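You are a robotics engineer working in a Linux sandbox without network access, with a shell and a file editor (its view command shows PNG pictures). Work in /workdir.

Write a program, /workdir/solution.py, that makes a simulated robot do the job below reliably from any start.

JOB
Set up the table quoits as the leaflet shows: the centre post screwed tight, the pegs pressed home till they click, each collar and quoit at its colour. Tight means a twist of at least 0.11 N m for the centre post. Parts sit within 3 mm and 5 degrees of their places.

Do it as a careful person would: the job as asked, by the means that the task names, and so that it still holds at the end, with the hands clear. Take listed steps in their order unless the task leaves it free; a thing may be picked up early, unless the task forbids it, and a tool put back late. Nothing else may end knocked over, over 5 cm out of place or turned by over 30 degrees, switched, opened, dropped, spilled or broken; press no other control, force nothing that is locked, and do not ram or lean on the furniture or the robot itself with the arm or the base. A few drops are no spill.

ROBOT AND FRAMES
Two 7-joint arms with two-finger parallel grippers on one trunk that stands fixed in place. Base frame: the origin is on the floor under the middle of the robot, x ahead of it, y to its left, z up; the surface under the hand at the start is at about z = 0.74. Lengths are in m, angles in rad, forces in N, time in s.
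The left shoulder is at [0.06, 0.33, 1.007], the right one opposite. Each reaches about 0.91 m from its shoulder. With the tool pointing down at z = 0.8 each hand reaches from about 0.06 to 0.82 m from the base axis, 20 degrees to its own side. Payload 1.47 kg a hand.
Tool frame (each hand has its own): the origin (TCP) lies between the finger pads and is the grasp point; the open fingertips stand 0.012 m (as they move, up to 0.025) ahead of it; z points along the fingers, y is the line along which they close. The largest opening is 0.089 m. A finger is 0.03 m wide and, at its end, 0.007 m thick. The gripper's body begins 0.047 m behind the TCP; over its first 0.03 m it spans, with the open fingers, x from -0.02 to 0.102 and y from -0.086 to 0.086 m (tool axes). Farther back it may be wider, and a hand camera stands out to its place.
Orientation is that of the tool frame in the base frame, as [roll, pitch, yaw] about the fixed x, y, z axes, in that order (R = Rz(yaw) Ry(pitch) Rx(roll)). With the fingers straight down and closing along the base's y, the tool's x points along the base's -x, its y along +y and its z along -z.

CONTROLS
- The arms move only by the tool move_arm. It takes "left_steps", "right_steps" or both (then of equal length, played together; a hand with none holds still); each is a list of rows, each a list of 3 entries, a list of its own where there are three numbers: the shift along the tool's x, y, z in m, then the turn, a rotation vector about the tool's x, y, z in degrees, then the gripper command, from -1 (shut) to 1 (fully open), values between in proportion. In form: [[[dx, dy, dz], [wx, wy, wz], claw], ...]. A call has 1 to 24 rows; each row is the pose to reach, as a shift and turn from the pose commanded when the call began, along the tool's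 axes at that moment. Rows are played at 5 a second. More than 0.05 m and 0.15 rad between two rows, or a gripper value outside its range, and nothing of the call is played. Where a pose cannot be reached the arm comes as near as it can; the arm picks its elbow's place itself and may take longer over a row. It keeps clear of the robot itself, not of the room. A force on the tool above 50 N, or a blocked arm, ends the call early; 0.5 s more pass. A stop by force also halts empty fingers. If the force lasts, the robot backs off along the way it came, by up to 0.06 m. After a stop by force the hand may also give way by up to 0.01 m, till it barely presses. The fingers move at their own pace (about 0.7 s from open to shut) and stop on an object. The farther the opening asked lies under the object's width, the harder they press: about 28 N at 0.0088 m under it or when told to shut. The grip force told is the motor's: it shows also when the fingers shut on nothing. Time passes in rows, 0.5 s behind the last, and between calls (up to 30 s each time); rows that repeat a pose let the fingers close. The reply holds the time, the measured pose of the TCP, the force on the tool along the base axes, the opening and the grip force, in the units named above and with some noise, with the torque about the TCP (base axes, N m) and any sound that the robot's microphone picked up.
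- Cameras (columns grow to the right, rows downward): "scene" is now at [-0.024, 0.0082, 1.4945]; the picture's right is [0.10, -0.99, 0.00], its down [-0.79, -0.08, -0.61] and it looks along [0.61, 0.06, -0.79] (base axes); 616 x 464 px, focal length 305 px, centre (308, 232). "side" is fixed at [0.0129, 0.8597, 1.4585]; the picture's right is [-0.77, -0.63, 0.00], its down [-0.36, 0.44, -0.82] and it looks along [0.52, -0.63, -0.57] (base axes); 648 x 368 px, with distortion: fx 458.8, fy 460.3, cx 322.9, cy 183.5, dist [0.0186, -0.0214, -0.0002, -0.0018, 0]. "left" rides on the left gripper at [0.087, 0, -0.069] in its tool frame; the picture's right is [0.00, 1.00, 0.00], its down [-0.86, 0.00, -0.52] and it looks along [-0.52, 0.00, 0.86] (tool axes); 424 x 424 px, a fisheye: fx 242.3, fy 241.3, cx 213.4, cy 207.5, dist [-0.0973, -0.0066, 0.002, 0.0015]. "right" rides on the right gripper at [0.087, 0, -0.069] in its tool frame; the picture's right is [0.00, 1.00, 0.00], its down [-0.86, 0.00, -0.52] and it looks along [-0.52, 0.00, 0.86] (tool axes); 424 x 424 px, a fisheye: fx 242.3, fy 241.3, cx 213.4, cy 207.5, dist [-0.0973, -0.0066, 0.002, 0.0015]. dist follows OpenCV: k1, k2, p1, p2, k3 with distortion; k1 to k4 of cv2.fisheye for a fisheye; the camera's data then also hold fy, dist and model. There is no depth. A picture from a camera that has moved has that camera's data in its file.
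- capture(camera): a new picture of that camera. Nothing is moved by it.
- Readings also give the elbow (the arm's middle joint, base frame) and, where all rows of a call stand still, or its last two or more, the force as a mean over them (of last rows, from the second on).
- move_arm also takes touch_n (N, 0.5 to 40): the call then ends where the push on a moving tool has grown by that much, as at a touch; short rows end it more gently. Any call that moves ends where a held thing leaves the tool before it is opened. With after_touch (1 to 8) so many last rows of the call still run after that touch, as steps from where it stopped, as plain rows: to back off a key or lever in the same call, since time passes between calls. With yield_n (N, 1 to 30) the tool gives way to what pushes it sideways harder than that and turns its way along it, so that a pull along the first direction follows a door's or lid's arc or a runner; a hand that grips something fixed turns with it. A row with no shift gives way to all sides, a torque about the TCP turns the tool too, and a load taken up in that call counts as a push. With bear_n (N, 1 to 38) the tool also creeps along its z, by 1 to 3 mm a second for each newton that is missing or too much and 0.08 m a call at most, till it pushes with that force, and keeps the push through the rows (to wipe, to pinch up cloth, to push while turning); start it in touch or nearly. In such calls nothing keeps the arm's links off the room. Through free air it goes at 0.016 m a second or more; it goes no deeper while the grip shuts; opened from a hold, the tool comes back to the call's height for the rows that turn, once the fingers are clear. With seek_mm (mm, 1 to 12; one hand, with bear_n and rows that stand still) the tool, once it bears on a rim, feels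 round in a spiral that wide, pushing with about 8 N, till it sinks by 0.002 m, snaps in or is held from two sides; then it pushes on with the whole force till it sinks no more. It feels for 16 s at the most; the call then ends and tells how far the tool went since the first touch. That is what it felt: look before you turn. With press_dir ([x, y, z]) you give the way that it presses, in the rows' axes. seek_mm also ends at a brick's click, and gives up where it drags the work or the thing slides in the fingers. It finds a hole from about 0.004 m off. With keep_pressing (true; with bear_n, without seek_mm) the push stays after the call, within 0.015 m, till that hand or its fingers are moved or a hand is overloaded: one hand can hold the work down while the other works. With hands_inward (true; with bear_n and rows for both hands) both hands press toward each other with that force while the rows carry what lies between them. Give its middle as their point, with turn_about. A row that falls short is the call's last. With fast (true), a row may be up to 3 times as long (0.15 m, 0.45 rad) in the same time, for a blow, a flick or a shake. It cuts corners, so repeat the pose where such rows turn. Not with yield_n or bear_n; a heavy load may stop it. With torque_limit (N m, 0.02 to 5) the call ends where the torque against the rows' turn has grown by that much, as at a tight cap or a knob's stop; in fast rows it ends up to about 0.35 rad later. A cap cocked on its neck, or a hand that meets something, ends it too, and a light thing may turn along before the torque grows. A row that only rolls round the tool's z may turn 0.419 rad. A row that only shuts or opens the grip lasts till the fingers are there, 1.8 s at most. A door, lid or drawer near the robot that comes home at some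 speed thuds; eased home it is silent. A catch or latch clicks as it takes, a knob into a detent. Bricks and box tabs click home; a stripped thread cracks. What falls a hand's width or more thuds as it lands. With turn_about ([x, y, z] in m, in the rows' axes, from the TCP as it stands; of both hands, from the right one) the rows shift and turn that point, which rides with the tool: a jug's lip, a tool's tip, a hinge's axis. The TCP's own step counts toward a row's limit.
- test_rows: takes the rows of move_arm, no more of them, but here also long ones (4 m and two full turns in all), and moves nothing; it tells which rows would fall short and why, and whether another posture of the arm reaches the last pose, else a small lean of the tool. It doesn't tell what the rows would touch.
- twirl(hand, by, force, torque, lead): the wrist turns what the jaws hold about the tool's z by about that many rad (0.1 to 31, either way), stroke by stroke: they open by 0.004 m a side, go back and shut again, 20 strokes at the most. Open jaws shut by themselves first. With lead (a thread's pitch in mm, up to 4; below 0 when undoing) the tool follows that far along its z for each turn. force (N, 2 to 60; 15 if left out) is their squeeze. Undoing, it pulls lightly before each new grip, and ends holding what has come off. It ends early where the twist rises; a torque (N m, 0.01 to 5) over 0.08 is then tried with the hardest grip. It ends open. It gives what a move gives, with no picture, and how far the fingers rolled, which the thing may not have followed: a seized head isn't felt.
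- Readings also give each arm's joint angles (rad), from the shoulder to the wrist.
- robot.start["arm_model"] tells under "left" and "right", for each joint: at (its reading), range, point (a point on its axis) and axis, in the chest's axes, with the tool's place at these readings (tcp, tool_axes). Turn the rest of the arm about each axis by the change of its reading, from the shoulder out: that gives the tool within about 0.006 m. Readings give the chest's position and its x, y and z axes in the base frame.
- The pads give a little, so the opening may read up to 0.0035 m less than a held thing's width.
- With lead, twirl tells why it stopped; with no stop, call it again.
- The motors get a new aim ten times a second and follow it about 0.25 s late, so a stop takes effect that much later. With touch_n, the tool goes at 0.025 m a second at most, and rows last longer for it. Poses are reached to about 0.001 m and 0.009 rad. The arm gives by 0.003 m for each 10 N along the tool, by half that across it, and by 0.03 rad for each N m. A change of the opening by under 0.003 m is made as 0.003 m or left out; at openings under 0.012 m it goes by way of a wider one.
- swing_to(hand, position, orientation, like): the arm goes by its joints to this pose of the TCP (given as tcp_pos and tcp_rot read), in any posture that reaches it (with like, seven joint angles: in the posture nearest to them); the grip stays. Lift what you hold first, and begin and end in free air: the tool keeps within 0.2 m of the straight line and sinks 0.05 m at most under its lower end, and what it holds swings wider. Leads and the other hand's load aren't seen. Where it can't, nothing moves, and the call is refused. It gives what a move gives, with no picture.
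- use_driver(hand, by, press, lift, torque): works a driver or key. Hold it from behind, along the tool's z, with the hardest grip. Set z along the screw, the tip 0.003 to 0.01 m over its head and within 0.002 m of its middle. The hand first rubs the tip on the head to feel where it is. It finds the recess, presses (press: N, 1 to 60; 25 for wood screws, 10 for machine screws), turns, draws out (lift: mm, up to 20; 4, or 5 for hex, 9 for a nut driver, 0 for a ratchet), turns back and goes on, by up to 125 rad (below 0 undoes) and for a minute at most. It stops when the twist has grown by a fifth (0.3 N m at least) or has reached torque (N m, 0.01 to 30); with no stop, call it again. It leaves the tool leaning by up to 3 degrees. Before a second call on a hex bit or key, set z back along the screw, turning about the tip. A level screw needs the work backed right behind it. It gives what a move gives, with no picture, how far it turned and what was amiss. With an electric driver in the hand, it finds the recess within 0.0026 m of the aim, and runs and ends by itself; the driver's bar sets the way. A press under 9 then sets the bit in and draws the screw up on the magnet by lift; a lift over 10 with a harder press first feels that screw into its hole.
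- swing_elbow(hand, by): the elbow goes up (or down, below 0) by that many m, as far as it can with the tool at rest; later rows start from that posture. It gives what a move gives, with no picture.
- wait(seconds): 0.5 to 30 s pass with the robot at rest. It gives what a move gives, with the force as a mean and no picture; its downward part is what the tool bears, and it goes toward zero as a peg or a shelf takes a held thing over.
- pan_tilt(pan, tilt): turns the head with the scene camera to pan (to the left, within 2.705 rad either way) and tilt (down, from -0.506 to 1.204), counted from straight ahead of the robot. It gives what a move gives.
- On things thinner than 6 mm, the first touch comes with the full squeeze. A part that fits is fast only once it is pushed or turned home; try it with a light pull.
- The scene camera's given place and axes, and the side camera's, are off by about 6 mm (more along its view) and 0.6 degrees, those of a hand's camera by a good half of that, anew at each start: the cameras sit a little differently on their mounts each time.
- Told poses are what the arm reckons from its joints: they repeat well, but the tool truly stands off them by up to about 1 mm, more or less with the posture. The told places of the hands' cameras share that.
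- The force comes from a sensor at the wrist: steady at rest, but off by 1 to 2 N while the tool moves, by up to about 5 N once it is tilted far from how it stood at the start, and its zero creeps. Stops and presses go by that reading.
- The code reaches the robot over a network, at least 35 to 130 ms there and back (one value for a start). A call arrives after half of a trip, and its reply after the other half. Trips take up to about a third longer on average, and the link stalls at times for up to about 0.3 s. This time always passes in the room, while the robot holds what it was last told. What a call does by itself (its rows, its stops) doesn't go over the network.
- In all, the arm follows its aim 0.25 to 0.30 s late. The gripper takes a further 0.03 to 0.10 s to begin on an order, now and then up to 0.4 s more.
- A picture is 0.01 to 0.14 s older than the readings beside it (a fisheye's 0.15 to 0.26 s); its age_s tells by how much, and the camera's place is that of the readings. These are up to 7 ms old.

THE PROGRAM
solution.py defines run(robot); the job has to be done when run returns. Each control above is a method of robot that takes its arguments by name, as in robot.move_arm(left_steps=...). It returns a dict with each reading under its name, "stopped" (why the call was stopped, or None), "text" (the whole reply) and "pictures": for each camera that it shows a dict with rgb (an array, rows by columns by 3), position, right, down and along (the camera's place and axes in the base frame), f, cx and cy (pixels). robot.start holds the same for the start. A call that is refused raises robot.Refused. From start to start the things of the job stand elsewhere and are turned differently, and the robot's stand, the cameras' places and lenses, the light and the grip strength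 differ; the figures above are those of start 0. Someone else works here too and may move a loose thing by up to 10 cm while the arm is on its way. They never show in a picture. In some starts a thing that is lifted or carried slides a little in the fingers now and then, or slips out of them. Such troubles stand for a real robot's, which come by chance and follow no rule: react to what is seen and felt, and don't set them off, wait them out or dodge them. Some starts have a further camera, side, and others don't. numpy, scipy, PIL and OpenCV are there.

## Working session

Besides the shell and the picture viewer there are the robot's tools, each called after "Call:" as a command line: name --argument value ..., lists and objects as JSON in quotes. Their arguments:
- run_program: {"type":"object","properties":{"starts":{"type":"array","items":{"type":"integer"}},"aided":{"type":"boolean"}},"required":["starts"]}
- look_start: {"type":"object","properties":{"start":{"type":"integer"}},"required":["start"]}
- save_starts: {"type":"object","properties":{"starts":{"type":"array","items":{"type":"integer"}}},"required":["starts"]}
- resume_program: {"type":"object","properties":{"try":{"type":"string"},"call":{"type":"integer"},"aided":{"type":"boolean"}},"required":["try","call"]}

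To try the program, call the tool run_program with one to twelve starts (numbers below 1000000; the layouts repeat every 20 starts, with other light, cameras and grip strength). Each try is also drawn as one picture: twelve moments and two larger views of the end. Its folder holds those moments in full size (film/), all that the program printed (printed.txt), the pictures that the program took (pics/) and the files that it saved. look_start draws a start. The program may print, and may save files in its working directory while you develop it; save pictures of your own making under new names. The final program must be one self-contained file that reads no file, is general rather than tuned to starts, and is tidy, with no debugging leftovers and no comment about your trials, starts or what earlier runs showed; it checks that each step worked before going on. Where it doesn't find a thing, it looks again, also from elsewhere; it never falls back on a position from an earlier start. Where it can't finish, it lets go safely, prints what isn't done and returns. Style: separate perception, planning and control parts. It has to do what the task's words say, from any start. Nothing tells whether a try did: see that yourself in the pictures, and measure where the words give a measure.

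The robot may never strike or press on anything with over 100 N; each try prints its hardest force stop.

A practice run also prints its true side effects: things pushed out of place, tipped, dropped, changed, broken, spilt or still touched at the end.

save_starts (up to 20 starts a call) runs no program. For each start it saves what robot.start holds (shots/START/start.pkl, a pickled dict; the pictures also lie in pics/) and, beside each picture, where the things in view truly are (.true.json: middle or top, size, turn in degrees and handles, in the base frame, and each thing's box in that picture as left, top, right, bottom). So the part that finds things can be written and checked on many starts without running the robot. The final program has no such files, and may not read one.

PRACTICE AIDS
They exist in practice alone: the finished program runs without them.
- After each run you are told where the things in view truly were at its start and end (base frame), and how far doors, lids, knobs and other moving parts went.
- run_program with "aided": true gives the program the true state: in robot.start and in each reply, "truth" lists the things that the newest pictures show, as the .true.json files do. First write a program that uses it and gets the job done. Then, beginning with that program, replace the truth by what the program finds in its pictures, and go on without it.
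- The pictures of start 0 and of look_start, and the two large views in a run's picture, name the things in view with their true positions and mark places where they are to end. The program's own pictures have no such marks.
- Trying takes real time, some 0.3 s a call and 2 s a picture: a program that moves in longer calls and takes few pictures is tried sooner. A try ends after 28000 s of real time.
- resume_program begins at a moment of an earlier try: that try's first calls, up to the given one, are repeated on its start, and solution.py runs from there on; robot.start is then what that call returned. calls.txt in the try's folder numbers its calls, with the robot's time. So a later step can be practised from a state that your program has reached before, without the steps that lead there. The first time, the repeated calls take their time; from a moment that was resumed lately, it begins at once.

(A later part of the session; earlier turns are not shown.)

View /tmp/m.png

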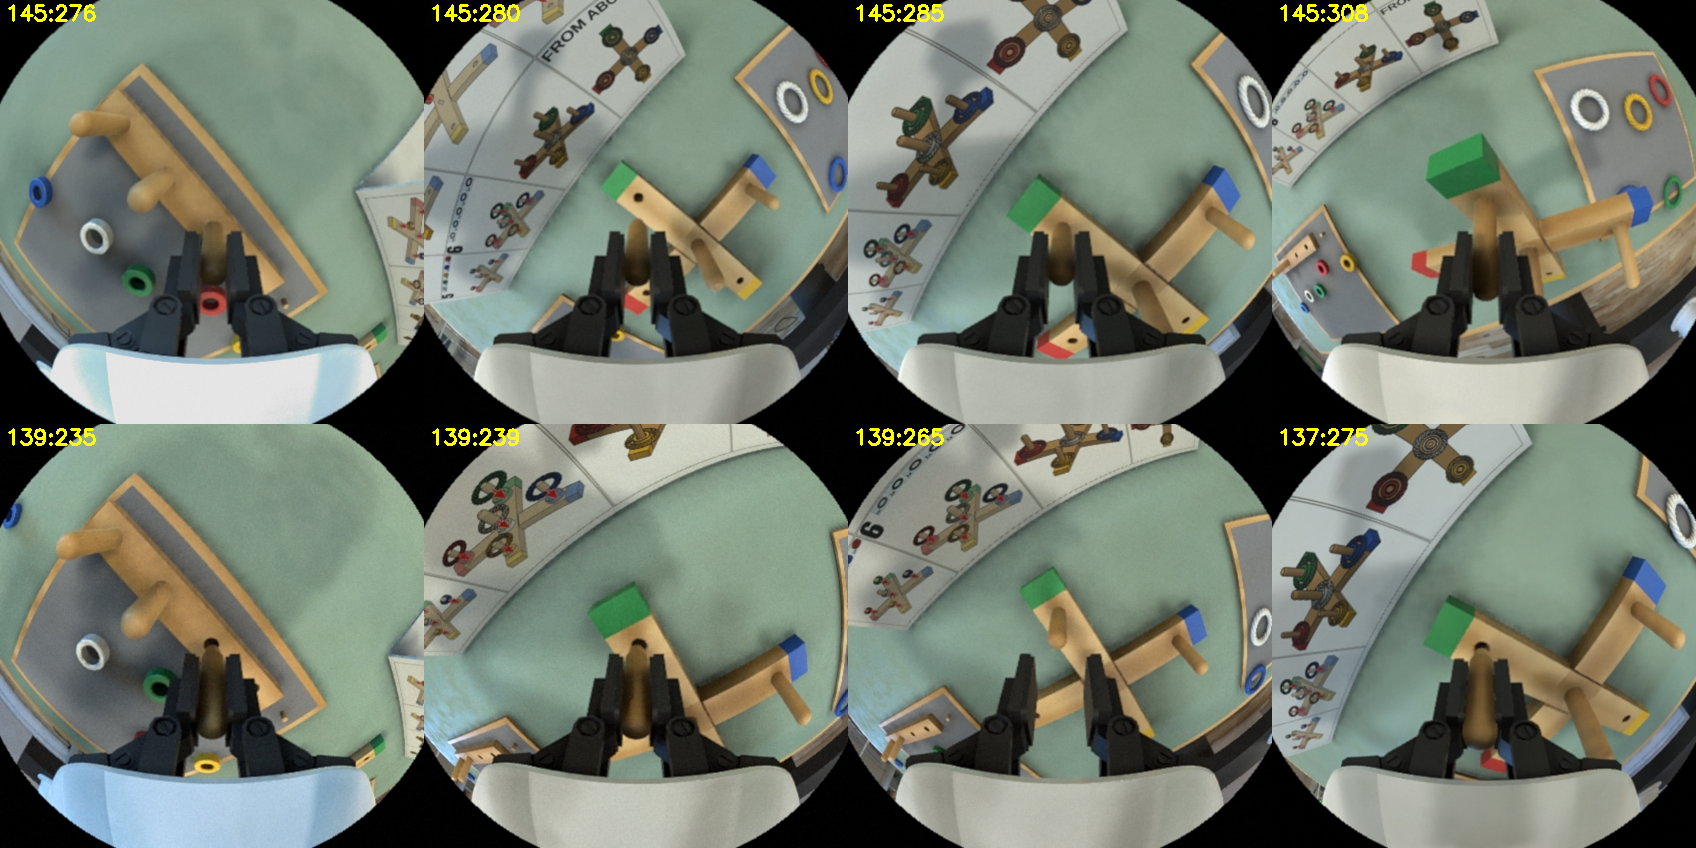

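Call:
resume_program --try "041_start145" --call 253

```text
start 145: the program ran to its end; ended at 479 s after 0 calls; force stops 0; side effects: quoit peg2 is still touched; picture: runs/043_start145/film.png
truly, at the start (base frame, m): lower cross bar middle [0.655, 0.1, 0.757], turned -90.0 degrees; upper cross bar middle [0.471, 0.402, 0.756], turned -93.0 degrees; red collar middle [0.651, 0.36, 0.754], turned -126.0 degrees; red quoit middle [0.671, -0.302, 0.753], turned -8.0 degrees; blue collar middle [0.592, 0.542, 0.754], turned -73.0 degrees; blue quoit middle [0.529, -0.139, 0.753], turned 105.0 degrees; yellow collar middle [0.637, 0.286, 0.754], turned 86.0 degrees; yellow quoit middle [0.649, -0.217, 0.753], turned -92.0 degrees; green collar middle [0.614, 0.415, 0.754], turned -90.0 degrees; green quoit middle [0.5, -0.248, 0.753], turned -40.0 degrees; white collar middle [0.614, 0.469, 0.754], turned -90.0 degrees; white quoit middle [0.677, -0.132, 0.753], turned 117.0 degrees; centre post middle [0.699, 0.309, 0.79], turned -90.0 degrees; peg middle [0.699, 0.514, 0.788], turned -90.0 degrees; peg middle [0.699, 0.464, 0.788], turned -90.0 degrees; peg middle [0.699, 0.414, 0.788], turned -90.0 degrees
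truly, at the end (base frame, m): lower cross bar middle [0.669, 0.1, 0.757], turned -91.0 degrees; upper cross bar middle [0.668, 0.1, 0.75], turned 0.0 degrees; red collar middle [0.65, 0.36, 0.754], turned -126.0 degrees; red quoit middle [0.671, -0.302, 0.753], turned -8.0 degrees; blue collar middle [0.592, 0.542, 0.754], turned -73.0 degrees; blue quoit middle [0.529, -0.139, 0.753], turned 105.0 degrees; yellow collar middle [0.636, 0.286, 0.754], turned 85.0 degrees; yellow quoit middle [0.649, -0.217, 0.753], turned -92.0 degrees; green collar middle [0.614, 0.415, 0.754], turned -90.0 degrees; green quoit middle [0.5, -0.248, 0.753], turned -40.0 degrees; white collar middle [0.614, 0.469, 0.754], turned -90.0 degrees; white quoit middle [0.677, -0.132, 0.753], turned 117.0 degrees; centre post middle [0.669, 0.1, 0.802], turned -130.0 degrees; peg middle [0.699, 0.514, 0.788], turned -90.0 degrees; peg middle [0.699, 0.464, 0.788], turned -90.0 degrees; peg middle [0.76, 0.099, 0.785], turned 175.0 degrees
t: 478.9|left_tcp_pos: [0.7614, 0.0988, 0.8247]|left_tcp_rot: [3.14, -0.244, -0.888]|left_force: [-0.9, -0.1, -0.6]|left_torque: [-0.04, 0.05, -0.01]|left_gripper_width: 0.014|left_gripper_force: 28.3|left_joint angles: [-0.058, 1.082, 0.656, 1.021, -0.51, 0.986, -0.405]|stopped in row 3 (left hand): the force on the tool changed by as much as was asked; the commanded pose now lies on the row's line, as far along as the tool got
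```

```bash
cd /workdir && cat src/60_job.py
```

```text
# ----------------------------------------------------------------------------
# The job
# ----------------------------------------------------------------------------

ATTEMPTS = 9
STROKE = 4.6                       # how far the wrist turns the post at a time


class Job(Handler):
    def height_over_seat(self, arm):
        return arm.held_pose[2, 3] - self.scene.target(arm.part)[2, 3]

    def overhead(self, part):
        """How high over its seat a part clears everything."""
        return OVERHEAD - underside(part.shape, self.scene.target(part))

    def relay(self, part):
        """Put a part down where a hand can take it on to its seat; else clear away what is beside it, or drag it."""
        scene, lying_at = self.scene, part.pose
        for rough in (False, True):
            for place in resting_places(scene, part) if can_be_taken(scene, part, rough) else []:
                def choose(hands):
                    return transfer(scene, part, place, hands, rough)

                part.pose = place
                onward = transfer(scene, part, scene.target(part))
                part.pose = lying_at
                if onward and choose(HANDS):
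                    arm = self.fetch(part, choose)
                    return arm and self.put_down(arm, place)
        other = in_the_way(scene, part)
        if other is None or any(can_be_taken(scene, part, rough) for rough in (False, True)):
            return self.drag(part)
        self.relay(other)

    def take(self, part):
        """The arm that holds a part so that it can bring it to its seat."""
        def choose(hands):
            return transfer(self.scene, part, self.scene.target(part), hands)

        for arm in self.arms.values():
            ready = arm.part is part and placing(self.scene, part, arm.hand, arm.on_part, self.scene.target(part))
            if arm.part is not None and (not ready or arm.misses > (1 if isinstance(part.shape, Stick) else 0)):
                self.put_aside(arm)
        for _ in range(6):
            if part.pose is None:
                raise Setback("the %s is not in sight" % part.name)
            if part.held:
                return self.holder(part)
            if choose(HANDS):
                self.fetch(part, choose)
            else:
                self.relay(part)
        raise Setback("the %s does not come to hand" % part.name)

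    def lower(self, arm, goal, entered):
        """Lower the held part until it is at most so high above its seat; feel round where it meets a rim."""
        arm.feel(shifted(goal, -0.001 * UP), 4)
        for radius_mm in (4, 8):
            if self.height_over_seat(arm) > entered:
                arm.seek(radius_mm, 8)
        if self.height_over_seat(arm) > entered:
            arm.misses += 1
            raise Setback("the %s did not go in" % arm.part.name)

    def leave(self, arm):
        """Let go of a part at its seat, and look whether it has stayed there."""
        part = arm.part
        part.placings += 1
        arm.ease()
        arm.release(arm.opening + 0.012)
        self.scene.book(part, True)
        self.withdraw(arm)
        view = arm.look()
        if not self.scene.track_cross([view]):
            raise Setback("the cross is not where it was")
        self.scene.check_seat(part, [view])
        if part.pose is None:
            raise Setback("the %s does not seem to be at its place" % part.name)

    def lay_upper_bar(self, part):
        arm = self.take(part)
        self.lower(arm, self.hover(arm, (0.08, 0.031)), 0.003)
        self.leave(arm)

    def stand_post(self, part):
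        arm = self.take(part)
        self.lower(arm, self.hover(arm, (0.07, 0.022)), 0.008)
        self.leave(arm)

    def run_down(self, arm):
        """Turn the post with the fingers, bearing down on it so that the cross stays put; True once it gets stiff."""
        arm.set_opening(0.0)
        if abs(arm.opening - POST.width) > 0.005:
            self.scene.book(self.scene.post, False)
            raise Setback("the fingers did not meet the centre post")
        arm.bear(10)
        stiff = arm.roll(STROKE, torque_limit=0.08)
        arm.ease()
        arm.set_opening(0.034)
        return stiff

    def tighten(self, arm, start, push):
        """Turn the post under the palm, which bears more twist than the fingers; gives the twist that it stands."""
        unloaded = arm.reading("torque")[2]
        if not arm.feel(shifted(start, -0.04 * UP), 3):
            raise Setback("the palm did not meet the centre post")
        arm.bear(push)
        arm.roll(STROKE - 0.5, torque_limit=1.7 * TIGHT)
        arm.bear(push)
        twists = [0.0, 0.0]
        while len(twists) < 9 and min(twists[-2:]) < 2 * TIGHT:
            arm.step(roll=0.05)
            twists.append(arm.reading("torque")[2] - unloaded)
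        arm.ease()
        return np.median(twists[-3:])

    def screw_post(self, post):
        arm = min(self.arms.values(), key=lambda arm: strain(arm.hand, post.pose @ hand_on(POST, 0.0, 0.0)))
        heading = bearing(arm.hand, post.pose[:3, 3]) + STROKE / 2
        on_post = hand_on(POST, heading, 0.0)
        arm.asked = 0.04
        self.travel(arm, shifted(on_post, post.pose[:3, 3] + 0.05 * UP))
        if not self.scene.track_cross([arm.look()]):
            raise Setback("the cross is not where it was")
        start = shifted(on_post, post.pose[:3, 3])

        def return_stroke():
            if arm.pose[2, 3] < start[2, 3] - 0.01:
                self.rise(arm, 0.008)
            arm.roll(arm.coordinates[3] - heading)
            arm.move(start)

        arm.move(shifted(start, 0.03 * UP))
        if arm.feel(start, 4):
            raise Setback("the fingers touched something above the centre post")
        for _ in range(5):
            stiff = self.run_down(arm)
            return_stroke()
            if stiff:
                break
        for push in (28, 28, 32, 36, 36, 36, 36, 36):
            post.fast = self.tighten(arm, start, push) > 1.6 * TIGHT
            if post.fast:
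                return self.withdraw(arm)
            return_stroke()
        raise Setback("the centre post does not get tight")

    def press(self, arm, deepest):
        """Push straight down until there is a click; True if there was one."""
        clicks = self.link.clicks
        for _ in range(24):
            if self.link.clicks > clicks or arm.force[2] > 42 or arm.pose[2, 3] < deepest:
                break
            arm.lean_in(0.003)
        arm.ease()
        return self.link.clicks > clicks

    def gauge(self, arm, goal):
        """Touch the cross beside the hole to learn just how high the held peg's foot is; gives the corrected goal."""
        scene, level = self.scene, shifted(goal, TENON * UP)
        outward = 0.014 * unit((scene.target(arm.part) - scene.cross.pose)[:3, 3] * (1, 1, 0))
        aside = max(outward, -outward, key=lambda by: clearance(shifted(level, by), 0.02, scene.spheres(arm.part)))
        arm.move(shifted(level, aside + 0.008 * UP))
        if not arm.feel(shifted(goal, aside), 4):
            arm.misses += 1
            raise Setback("the %s did not meet the cross" % arm.part.name)
        error = (self.height_over_seat(arm) - TENON) * UP
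        arm.on_part = inverse(shifted(arm.held_pose, -error)) @ arm.pose
        above = shifted(level, error + 0.008 * UP)
        arm.move(above)
        arm.trim(above)
        return shifted(goal, error)

    def insert_peg(self, peg):
        arm = self.take(peg)
        goal = self.gauge(arm, self.hover(arm, (self.overhead(peg), TENON + 0.008)))
        self.lower(arm, goal, TENON - 0.002)
        peg.fast = self.press(arm, goal[2, 3] - 0.004)
        self.leave(arm)

    def press_home(self, peg):
        """Press on the top of a peg with the shut fingertips."""
        way = fingertip_pose(self.scene, peg, apply(peg.pose, (0, 0, PEG.height / 2)))
        if way is None:
            raise Setback("no hand gets to the top of the %s" % peg.name)
        hand, goal = way
        arm = self.arms[hand]
        arm.asked = 0.0
        self.travel(arm, shifted(goal, 0.025 * UP))
        if not arm.feel(shifted(goal, -0.003 * UP), 3):
            self.scene.book(peg, False)
            raise Setback("the fingertips did not meet the %s" % peg.name)
        peg.fast = self.press(arm, goal[2, 3] - 0.004) or arm.pose[2, 3] < goal[2, 3] + 0.002
        self.withdraw(arm)
        if not peg.fast:
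            raise Setback("the %s does not go home" % peg.name)

    def thread_ring(self, ring):
        arm = self.take(ring)
        goal = self.hover(arm, (self.overhead(ring),))
        if isinstance(ring.shape, Quoit):
            arm.move(shifted(goal, 0.02 * UP))
            arm.trim(shifted(goal, 0.02 * UP))
        self.lower(arm, goal, 0.04)
        self.leave(arm)

    def to_do(self):
        """What is left of the leaflet's steps, in their order, as (words, action, part)."""
        scene = self.scene
        steps = [(scene.upper.seated, "lay the %s", self.lay_upper_bar, scene.upper),
                 (scene.post.seated, "stand the %s on the cross", self.stand_post, scene.post),
                 (scene.post.fast, "screw the %s tight", self.screw_post, scene.post)]
        for peg in scene.pegs:
            steps += [(peg.seated, "put in the %s", self.insert_peg, peg),
                      (peg.fast, "press home the %s", self.press_home, peg)]
        steps += [(ring.seated, "put on the %s", self.thread_ring, ring) for ring in scene.collars + scene.quoits]
        return [(words % part.name, action, part) for done, words, action, part in steps if not done]

    def recover(self, part):
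        """After a setback: take the hands up and see how things stand."""
        if part in self.scene.loose() and part.pose is not None:
            self.scene.mirages.append(part.pose)
        for arm in self.arms.values():
            arm.ease()
            if arm.part is None and arm.asked == 0:
                arm.set_opening(arm.opening + 0.012)
            self.withdraw(arm)
            self.park(arm)
        if not (part.held and self.look_for_cross(self.holder(part))):
            self.survey(part)

    def next_step(self):
        return (self.to_do() or [("inspect the set", None, self.scene.cross)])[0]

    def work(self):
        """Do the steps; after a setback, look round and take up the first one that is not done."""
        attempts, troubled = collections.Counter(), False
        while True:
            words, action, part = self.next_step()
            attempts[words] += 1
            if attempts[words] > ATTEMPTS:
                raise Setback("%d attempts to %s have failed" % (ATTEMPTS, words))
            try:
                if troubled:
                    self.recover(part)
                    troubled = False
                    words, action, part = self.next_step()
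                if action:
                    action(part)
                elif self.inspect():
                    return
            except Setback as setback:
                print("Setback while trying to %s: %s." % (words, setback))
                troubled = True

    def finish(self):
        """Lay down whatever is still held, and take the hands away."""
        for arm in sorted(self.arms.values(), key=lambda arm: arm.part is None):
            for _ in range(3):
                try:
                    arm.ease()
                    self.withdraw(arm)
                    if arm.part is not None:
                        self.put_aside(arm)
                    self.park(arm)
                    break
                except Setback as setback:
                    print("Setback while taking the %s hand away: %s." % (arm.hand, setback))


def run(robot):
    job = Job(robot)
    try:
        job.get_bearings()
        job.work()
    except Exception as reason:
        print("Stopped: %s." % reason)
    job.finish()
    left = [words for words, _, _ in job.to_do()]
    print("Not done: %s." % "; ".join(left) if left else "The table quoits are set up.")
```

```bash
cd /workdir && cat src/50_control.py
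```

```text
# ----------------------------------------------------------------------------
# Control: one arm with its hand and camera
# ----------------------------------------------------------------------------

class Link:
    """The robot, its latest readings, and how many clicks it has heard."""

    def __init__(self, robot):
        self.robot = robot
        self.readings = robot.start
        self.clicks = 0

    def call(self, control, **arguments):
        try:
            reply = getattr(self.robot, control)(**arguments)
        except self.robot.Refused as refusal:
            raise Setback("%s was refused: %s" % (control, refusal))
        if "left_tcp_pos" in reply:
            self.readings = reply
        for line in reply["text"].splitlines():
            self.clicks += line.startswith("heard") and ("snap" in line or "click" in line)
        return reply


class Arm:
    def __init__(self, link, hand):
        self.link, self.hand = link, hand
        self.camera = Camera()
        self.aim = self.pose           # the commanded pose, which the robot does not tell
        self.asked = self.opening
        self.part = None
        self.on_part = None            # the hand's pose in the frame of the held part
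        self.misses = 0                # how often that part has failed to go in with this grip

    def reading(self, name):
        return np.array(self.link.readings["%s_%s" % (self.hand, name)])

    @property
    def pose(self):
        pose = frame(self.reading("tcp_pos"))
        pose[:3, :3] = Rotation.from_euler("xyz", self.reading("tcp_rot")).as_matrix()
        return pose

    @property
    def opening(self):
        return float(self.reading("gripper_width"))

    @property
    def force(self):
        return self.reading("force")

    @property
    def coordinates(self):
        wrist = self.reading("joint angles")[6] * (1 if self.hand == "left" else -1)
        return coordinates(self.aim, bearing(self.hand, self.aim[:3, 3]) + wrist)

    @property
    def wound_up(self):
        """Whether the shoulder has turned round behind the upper arm, where its range soon ends."""
        return abs(self.reading("joint angles")[2]) > np.pi / 2

    @property
    def held_pose(self):
        return self.pose @ inverse(self.on_part)

    @property
    def load(self):
        """The spheres of the held part in the tool frame."""
        return carried(inverse(self.on_part), self.part.shape.spheres) if self.part else NO_SPHERES

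    def _play(self, rows, **options):
        """Play rows of (shift, turn) in the tool's axes; gives why the call stopped, or None."""
        claw = float(np.clip(2 * self.asked / FULL_OPENING - 1, -1, 1))
        steps = [[[float(v) for v in shift], [float(v) for v in np.degrees(turn)], claw] for shift, turn in rows]
        stopped = self.link.call("move_arm", **{self.hand + "_steps": steps}, **options)["stopped"]
        self.aim = self.pose if stopped else self.aim @ frame(*rows[-1])
        if self.part is not None:
            self.part.pose = self.held_pose
            if self.opening < span(self.part.shape, self.on_part) - 0.008:
                lost, _ = self.part, self.forget_part()
                lost.pose = None
                raise Setback("the %s left the fingers" % lost.name)
        return stopped

    def _rows(self, poses):
        steps = [inverse(self.aim) @ pose for pose in poses]
        return [(step[:3, 3], Rotation.from_matrix(step[:3, :3]).as_rotvec()) for step in steps]

    def forget_part(self):
        if self.part is not None:
            self.part.held, self.part.views = False, []
        self.part, self.on_part, self.misses = None, None, 0

    def _sweep(self, waypoints):
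        stride = 0.025 if self.part else 0.04
        poses, here = [], self.coordinates
        for there in waypoints:
            rows = max(np.linalg.norm((there - here)[:3]) / stride, np.linalg.norm((there - here)[3:]) / 0.125)
            if rows > 0.02 or there is waypoints[-1]:
                # The first and the last row of a stretch are half as long as the others.
                count = max(int(np.ceil(rows)), 1)
                shares = np.minimum((np.arange(count + 1) + 0.5) / count, 1)
                poses += [from_coordinates(here + share * (there - here)) for share in shares]
                here = there
        poses += poses[-1:] * 2
        for first in range(0, len(poses), 24):
            stopped = self._play(self._rows(poses[first:first + 24]))
            if stopped:
                raise Setback("the %s arm was stopped: %s" % (self.hand, stopped))

    def follow(self, waypoints):
        """Go through free air by waypoints given as coordinates, and come to rest."""
        for remaining in (waypoints, waypoints[-1:]):
            self._sweep(remaining)
            off = inverse(self.aim) @ self.pose
            shift, turn = off[:3, 3], Rotation.from_matrix(off[:3, :3]).as_rotvec()
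            if np.linalg.norm(shift) < 0.003 and np.linalg.norm(turn) < 0.03:
                self.aim = self.aim @ frame(0.25 * shift, 0.25 * turn)
                return
            self.aim = self.pose
        if np.linalg.norm(shift) > 0.015 or np.linalg.norm(turn) > 0.1:
            raise Setback("the %s arm fell short by %.3f m" % (self.hand, np.linalg.norm(shift)))

    def move(self, pose):
        self.follow([coordinates(pose, self.coordinates[3])])

    def trim(self, pose):
        """Come as near to a pose close by as the joints' steps allow."""
        for _ in range(3):
            error = pose[:3, 3] - self.pose[:3, 3]
            turn = Rotation.from_matrix(pose[:3, :3] @ self.pose[:3, :3].T).magnitude()
            if np.linalg.norm(error[:2]) < 0.0005 and abs(error[2]) < 0.002 and turn < 0.012:
                return
            self.move(pose)

    def feel(self, pose, force):
        """Go slowly to a pose; True where something was touched on the way."""
        here, there = self.coordinates, coordinates(pose, self.coordinates[3])
        rows = max(np.linalg.norm((there - here)[:3]) / 0.004, abs(there - here)[3:].max() / 0.05)
        count = int(np.clip(rows, 1, 21)) + 1
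        poses = [from_coordinates(values) for values in np.linspace(here, there, count + 1)[1:]]
        return self._play(self._rows(poses + poses[-1:] * 2), touch_n=force) is not None

    def step(self, shift=(0, 0, 0), roll=0.0):
        """A small step of the commanded pose, also under load; the forces are read at rest after it."""
        self._play([(self.aim[:3, :3].T @ shift, (0, 0, roll))] * 3)

    def _downward(self):
        return [float(v) for v in self.aim[:3, :3].T @ -UP]

    def seek(self, radius_mm, force):
        """Bear down and feel round for a hole."""
        self._play([((0, 0, 0), (0, 0, 0))] * 5, bear_n=force, seek_mm=radius_mm, press_dir=self._downward())
        self.aim = self.pose

    def roll(self, angle, **options):
        """Turn the tool about its own axis; True where the twist ended the turn."""
        count = int(np.ceil(abs(angle) / (0.2 if "torque_limit" in options else 0.4)))
        return self._play([((0, 0, 0), (0, 0, angle * i / count)) for i in range(1, count + 1)], **options) is not None

    def unwind(self, joints):
        """Bring the arm back near these joint angles, with the hand ending where it is."""
        if abs(self.reading("joint angles") - joints).max() > 0.45:
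            with contextlib.suppress(Setback):
                self.link.call("swing_to", hand=self.hand, like=list(joints), position=self.reading("tcp_pos").tolist(),
                               orientation=self.reading("tcp_rot").tolist())
            self.aim = self.pose

    def set_opening(self, opening):
        self.asked = min(opening, FULL_OPENING)
        self._play([((0, 0, 0), (0, 0, 0))])

    def lean_in(self, depth):
        """Aim deeper under load. The arm then gives outward, which a step toward the shoulder makes up for."""
        inward = unit((SHOULDER[self.hand] - self.pose[:3, 3]) * (1, 1, 0))
        self.step(depth * (0.3 * inward - UP) + np.clip(0.0003 * self.force * (1, 1, 0), -0.002, 0.002))

    def bear(self, force):
        """Push straight down with about that force."""
        for _ in range(12):
            missing = force - self.force[2]
            if abs(missing) < 2:
                break
            self.lean_in(np.clip(0.0007 * missing, -0.008, 0.006))

    def ease(self):
        """Take a push back."""
        for _ in range(8):
            if self.force[2] < 2:
                break
            self.lean_in(-min(0.0007 * self.force[2], 0.008))
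        self.aim = self.pose

    def grip(self, part):
        """Shut the fingers on a part. They centre it, and square it up unless they have caught it by its corners."""
        self.set_opening(0.0)
        held = inverse(self.pose) @ part.pose
        width = span(part.shape, inverse(held))
        if not -0.005 < self.opening - width < 0.003 + overhang(part.shape, inverse(held)):
            raise Setback("the fingers shut to %.4f m on the %s" % (self.opening, part.name))
        if width == part.shape.width and self.opening < width + 0.0015:
            axis = unit(held[:3, 2] * (1, 0, 1))
            across = np.array([0.0, np.sign(held[1, 1]) if isinstance(part.shape, Bar) else 1.0, 0.0])
            held[:3, :3] = np.column_stack([np.cross(across, axis), across, axis])
        held[1, 3] = 0.0
        self.part, self.on_part, part.held = part, inverse(held), True
        part.pose = self.held_pose

    def release(self, opening):
        self.forget_part()
        self.set_opening(opening)

    def look(self):
        picture = self.link.call("capture", camera=self.hand)["pictures"][self.hand]
        return View(picture, self.camera, self.pose, self.opening)
```

```bash
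cd /workdir && cat src/55_skills.py
```

```text
# ----------------------------------------------------------------------------
# Control: looking round, fetching and carrying
# ----------------------------------------------------------------------------

# Where the cameras look, as (x, y, heading, tilt). The slanting views show the sticks clear of their rack.
DOWN, SLANT = CAMERA_TILT, CAMERA_TILT + 0.26
SURVEY = {"right": [(0.56, -0.38, 1.0, DOWN), (0.56, -0.1, -0.7, DOWN)],
          "left": [(0.6, 0.57, -0.7, DOWN), (0.52, 0.45, -0.9, SLANT), (0.62, 0.37, -1.0, DOWN),
                   (0.52, 0.3, 1.0, SLANT), (0.56, 0.13, 0.7, DOWN)]}
WIDER_SURVEY = {"right": [(0.48, -0.52, 0.7, DOWN), (0.7, -0.45, 0.7, DOWN), (0.68, -0.2, -0.7, DOWN),
                          (0.5, -0.25, -0.9, SLANT), (0.5, 0.0, -0.6, SLANT)],
                "left": [(0.48, 0.7, -0.6, DOWN), (0.72, 0.66, -0.4, DOWN), (0.76, 0.45, -0.5, DOWN),
                         (0.66, 0.22, 0.7, DOWN), (0.45, 0.35, 1.1, DOWN)]}
# How a camera looks at the lower bar, as (height, heading from the shoulder's line, tilt).
CALIBRATION = [(0.96, 1.6, 0.0), (0.96, 0.8, DOWN), (0.95, 0.0, 0.0), (0.96, -1.6, 0.0), (0.99, -2.4, 0.0)]
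PARKED_JOINTS = (-0.59, -0.4, 0.0, 2.3, 0.0, 1.23, -0.59)


class Handler:
    """Both arms at the table, and what they know of it."""

    def __init__(self, robot):
        self.link = Link(robot)
        self.arms = {hand: Arm(self.link, hand) for hand in HANDS}
        self.scene = Scene()

    def _go(self, arm, pose):
        arm.follow(route(arm.hand, arm.coordinates, pose, arm.opening, self.scene.spheres(arm.part), arm.load))

    def park(self, arm):
        pose = hand_pose((0.36, 1.6 * SHOULDER[arm.hand][1], 1.0), 0.0)
        if distance(arm.pose, pose) > 0.02:
            self._go(arm, pose)
            arm.unwind(PARKED_JOINTS)

    def travel(self, arm, pose):
        """Take a hand over everything to a pose, with the other one out of the way."""
        for other in self.arms.values():
            if other is not arm:
                self.park(other)
        if arm.wound_up:
            self.park(arm)
        self._go(arm, pose)

    def rise(self, arm, height):
        arm.move(within_reach(arm.hand, shifted(arm.pose, height * UP)))

    def holder(self, part):
        return next((arm for arm in self.arms.values() if arm.part is part), None)

    def look_at(self, arm, point, height, heading, tilt):
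        """A view of a point; None where the hand cannot go."""
        pose = viewpoint(self.scene, arm.hand, np.asarray(point), height, heading, tilt)
        if pose is None:
            return None
        if arm.part is None:
            arm.asked = FULL_OPENING
        self.travel(arm, pose)
        return arm.look()

    def overview(self, spots):
        views = [self.look_at(self.arms[hand], (x, y, TABLE), 1.04, heading, tilt)
                 for hand in spots for x, y, heading, tilt in spots[hand]]
        return [view for view in views if view]

    def calibrate(self, arm):
        """Learn how a hand's camera sits from views of the lower bar all round."""
        for _ in range(3):
            middle = self.scene.cross.pose[:3, 3]
            views = [self.look_at(arm, middle, height, bearing(arm.hand, middle) + heading, tilt)
                     for height, heading, tilt in CALIBRATION]
            views = [view for view in views if view]
            if len(views) >= 3:
                mount, pose, match = calibrate(views, self.scene.cross.shape, self.scene.cross.pose)
                if match > 0.6:
                    arm.camera.mount = mount
                    self.scene.move_cross(pose)
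                    return
            self.look_for_cross(arm)
        raise Setback("the %s camera's views of the lower bar do not agree" % arm.hand)

    def get_bearings(self):
        """Find the leaflet, the trays and the lower bar, calibrate the cameras, and find the parts."""
        for arm in self.arms.values():
            self.park(arm)
        views = self.overview(SURVEY)
        if not self.scene.find_cross(Plan(views)):
            views += self.overview(WIDER_SURVEY)
            if not self.scene.find_cross(Plan(views)):
                raise Setback("the lower bar is not in sight")
        self.scene.read_surroundings(Plan(views))
        for arm in self.arms.values():
            self.calibrate(arm)
        plan = Plan(views)
        self.scene.read_surroundings(plan)
        self.scene.find_parts(plan)

    def survey(self, part):
        """Find the cross and the parts anew; look from more places if the one that is wanted is in doubt."""
        scene, views = self.scene, []
        if not scene.post.seated:
            scene.book(scene.upper, False)
        for spots in (SURVEY, WIDER_SURVEY):
            views += self.overview(spots)
            plan = Plan(views)
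            found = scene.find_cross(plan)
            if found:
                scene.read_surroundings(plan)
                scene.review(views, slack=0.0015)
                scene.find_parts(plan, last_look=spots is WIDER_SURVEY)
                if part.pose is not None and part.trust > 0.55:
                    return
        if not found:
            raise Setback("the cross is not in sight")

    def look_for_cross(self, arm):
        """Find the cross anew with one hand; False if it is not in sight."""
        views = []
        for x, y, heading in ((0.62, 0.05, 0.0), (0.55, -0.05, -0.6), (0.55, 0.15, 0.6)):
            views += self.overview({arm.hand: [(x, y, bearing(arm.hand, np.array([x, y, 0])) + heading, 0.3)]})
            if views and self.scene.find_cross(Plan(views)):
                return True
        return False

    def inspect(self):
        """Look at the cross from all round; True if every part is at its seat."""
        middle, views = self.scene.cross.pose[:3, 3], []
        for hand, arm in self.arms.items():
            views += [self.look_at(arm, middle, 1.0, bearing(hand, middle) + heading, 0.15) for heading in (-1.3, 1.3)]
        views = [view for view in views if view]
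        if len(views) < 2 or not self.scene.track_cross(views):
            raise Setback("the cross is not where it was")
        self.scene.review(views)
        return not self.scene.loose()

    def _track(self, arm, part):
        if not self.scene.track(part, arm.look()):
            raise Setback("the %s is not where it was" % part.name)

    def fetch(self, part, choose):
        """Pick a part up by the grasp that choose(hands) gives, and lift it.

        Gives the arm, or None where a closer look at the part calls for another plan.
        """
        def hover(height):
            return within_reach(arm.hand, shifted(part.pose @ grasp.on_part, height * UP))

        grasp = choose(HANDS)
        arm = self.arms[grasp.hand]
        arm.asked = FULL_OPENING
        high = OVERHEAD - lowest_point(part.pose @ grasp.on_part, grasp.opening, NO_SPHERES)
        self.travel(arm, hover(max(high, 0.07)))
        self._track(arm, part)
        grasp = choose([arm.hand])
        if grasp is None:
            return None
        arm.set_opening(grasp.opening)
        self.travel(arm, hover(0.03))
        self._track(arm, part)
        goal = part.pose @ grasp.on_part
        if not np.allclose(goal[:3, :3], arm.pose[:3, :3], atol=0.3):
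            return None
        arm.move(hover(0.022))
        part.missed.append(goal)
        if arm.feel(goal, 4):
            if arm.pose[2, 3] > goal[2, 3] + 0.003:
                raise Setback("the fingers touched something above the %s" % part.name)
            arm.step(0.001 * UP)
        arm.grip(part)
        arm.move(shifted(arm.pose, 0.02 * UP))
        part.missed.pop()
        self.check_grip(arm, arm.look())
        return arm

    def check_grip(self, arm, view):
        arm.on_part = inverse(fit_held(arm.part.shape, arm.held_pose, view)) @ arm.pose

    def hover(self, arm, heights):
        """Bring the held part down to each height above its seat, looking at it and at the cross every time.

        Gives the hand's pose for letting go.
        """
        part, scene = arm.part, self.scene
        way = placing(scene, part, arm.hand, arm.on_part, scene.target(part))
        if way is None:
            raise Setback("the %s hand cannot bring the %s to its place" % (arm.hand, part.name))

        def goal(height):
            return shifted(scene.target(part) @ frame(turn=way.spin * UP) @ arm.on_part, height * UP)

        for height in heights:
            if height == heights[0]:
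                self.travel(arm, within_reach(arm.hand, goal(height)))
            else:
                arm.move(goal(height + way.drop))
            view = arm.look()
            self.check_grip(arm, view)
            if not scene.track_cross([view]):
                raise Setback("the cross is not where it was")
            arm.trim(goal(height + way.drop * (height != heights[0])))
        return goal(way.drop)

    def let_go(self, arm):
        """Open the fingers and take them up clear of everything."""
        arm.release(arm.opening + 0.012)
        self.withdraw(arm)

    def withdraw(self, arm):
        height = OVERHEAD - lowest_point(arm.pose, arm.opening, arm.load)
        if height > 0:
            self.rise(arm, height)

    def put_down(self, arm, place):
        """Lay the held part on the table at a pose."""
        part = arm.part
        way = placing(self.scene, part, arm.hand, arm.on_part, place)
        if way is None:
            raise Setback("the %s hand cannot put the %s down" % (arm.hand, part.name))
        goal = place @ frame(turn=way.spin * UP) @ arm.on_part
        self.travel(arm, shifted(goal, 0.03 * UP))
        arm.feel(shifted(goal, -0.008 * UP), 4)
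        self.let_go(arm)
        part.pose = place

    def drag(self, part):
        """Draw a flat part into the open with the shut fingertips, and look where it has got to."""
        way = None if isinstance(part.shape, Stick) or is_on_side(part.pose) else dragging(self.scene, part)
        if way is None:
            raise Setback("no hand can take the %s" % part.name)
        hand, goal, shift = way
        arm = self.arms[hand]
        arm.asked = 0.0
        self.travel(arm, shifted(goal, 0.025 * UP))
        hooked = isinstance(part.shape, Quoit)
        touched = arm.feel(goal if hooked else shifted(goal, -0.003 * UP), 3)
        if arm.pose[2, 3] > goal[2, 3] + 0.004:
            raise Setback("the fingertips touched something above the %s" % part.name)
        if touched and not hooked:
            arm.bear(6)
        arm.feel(shifted(arm.aim, shift), 12)
        arm.ease()
        self.withdraw(arm)
        self.survey(part)

    def put_aside(self, arm):
        """Lay the held part on any free piece of the table."""
        for place in resting_places(self.scene, arm.part):
            if placing(self.scene, arm.part, arm.hand, arm.on_part, place):
                return self.put_down(arm, place)
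        raise Setback("there is no room to put the %s down" % arm.part.name)
```

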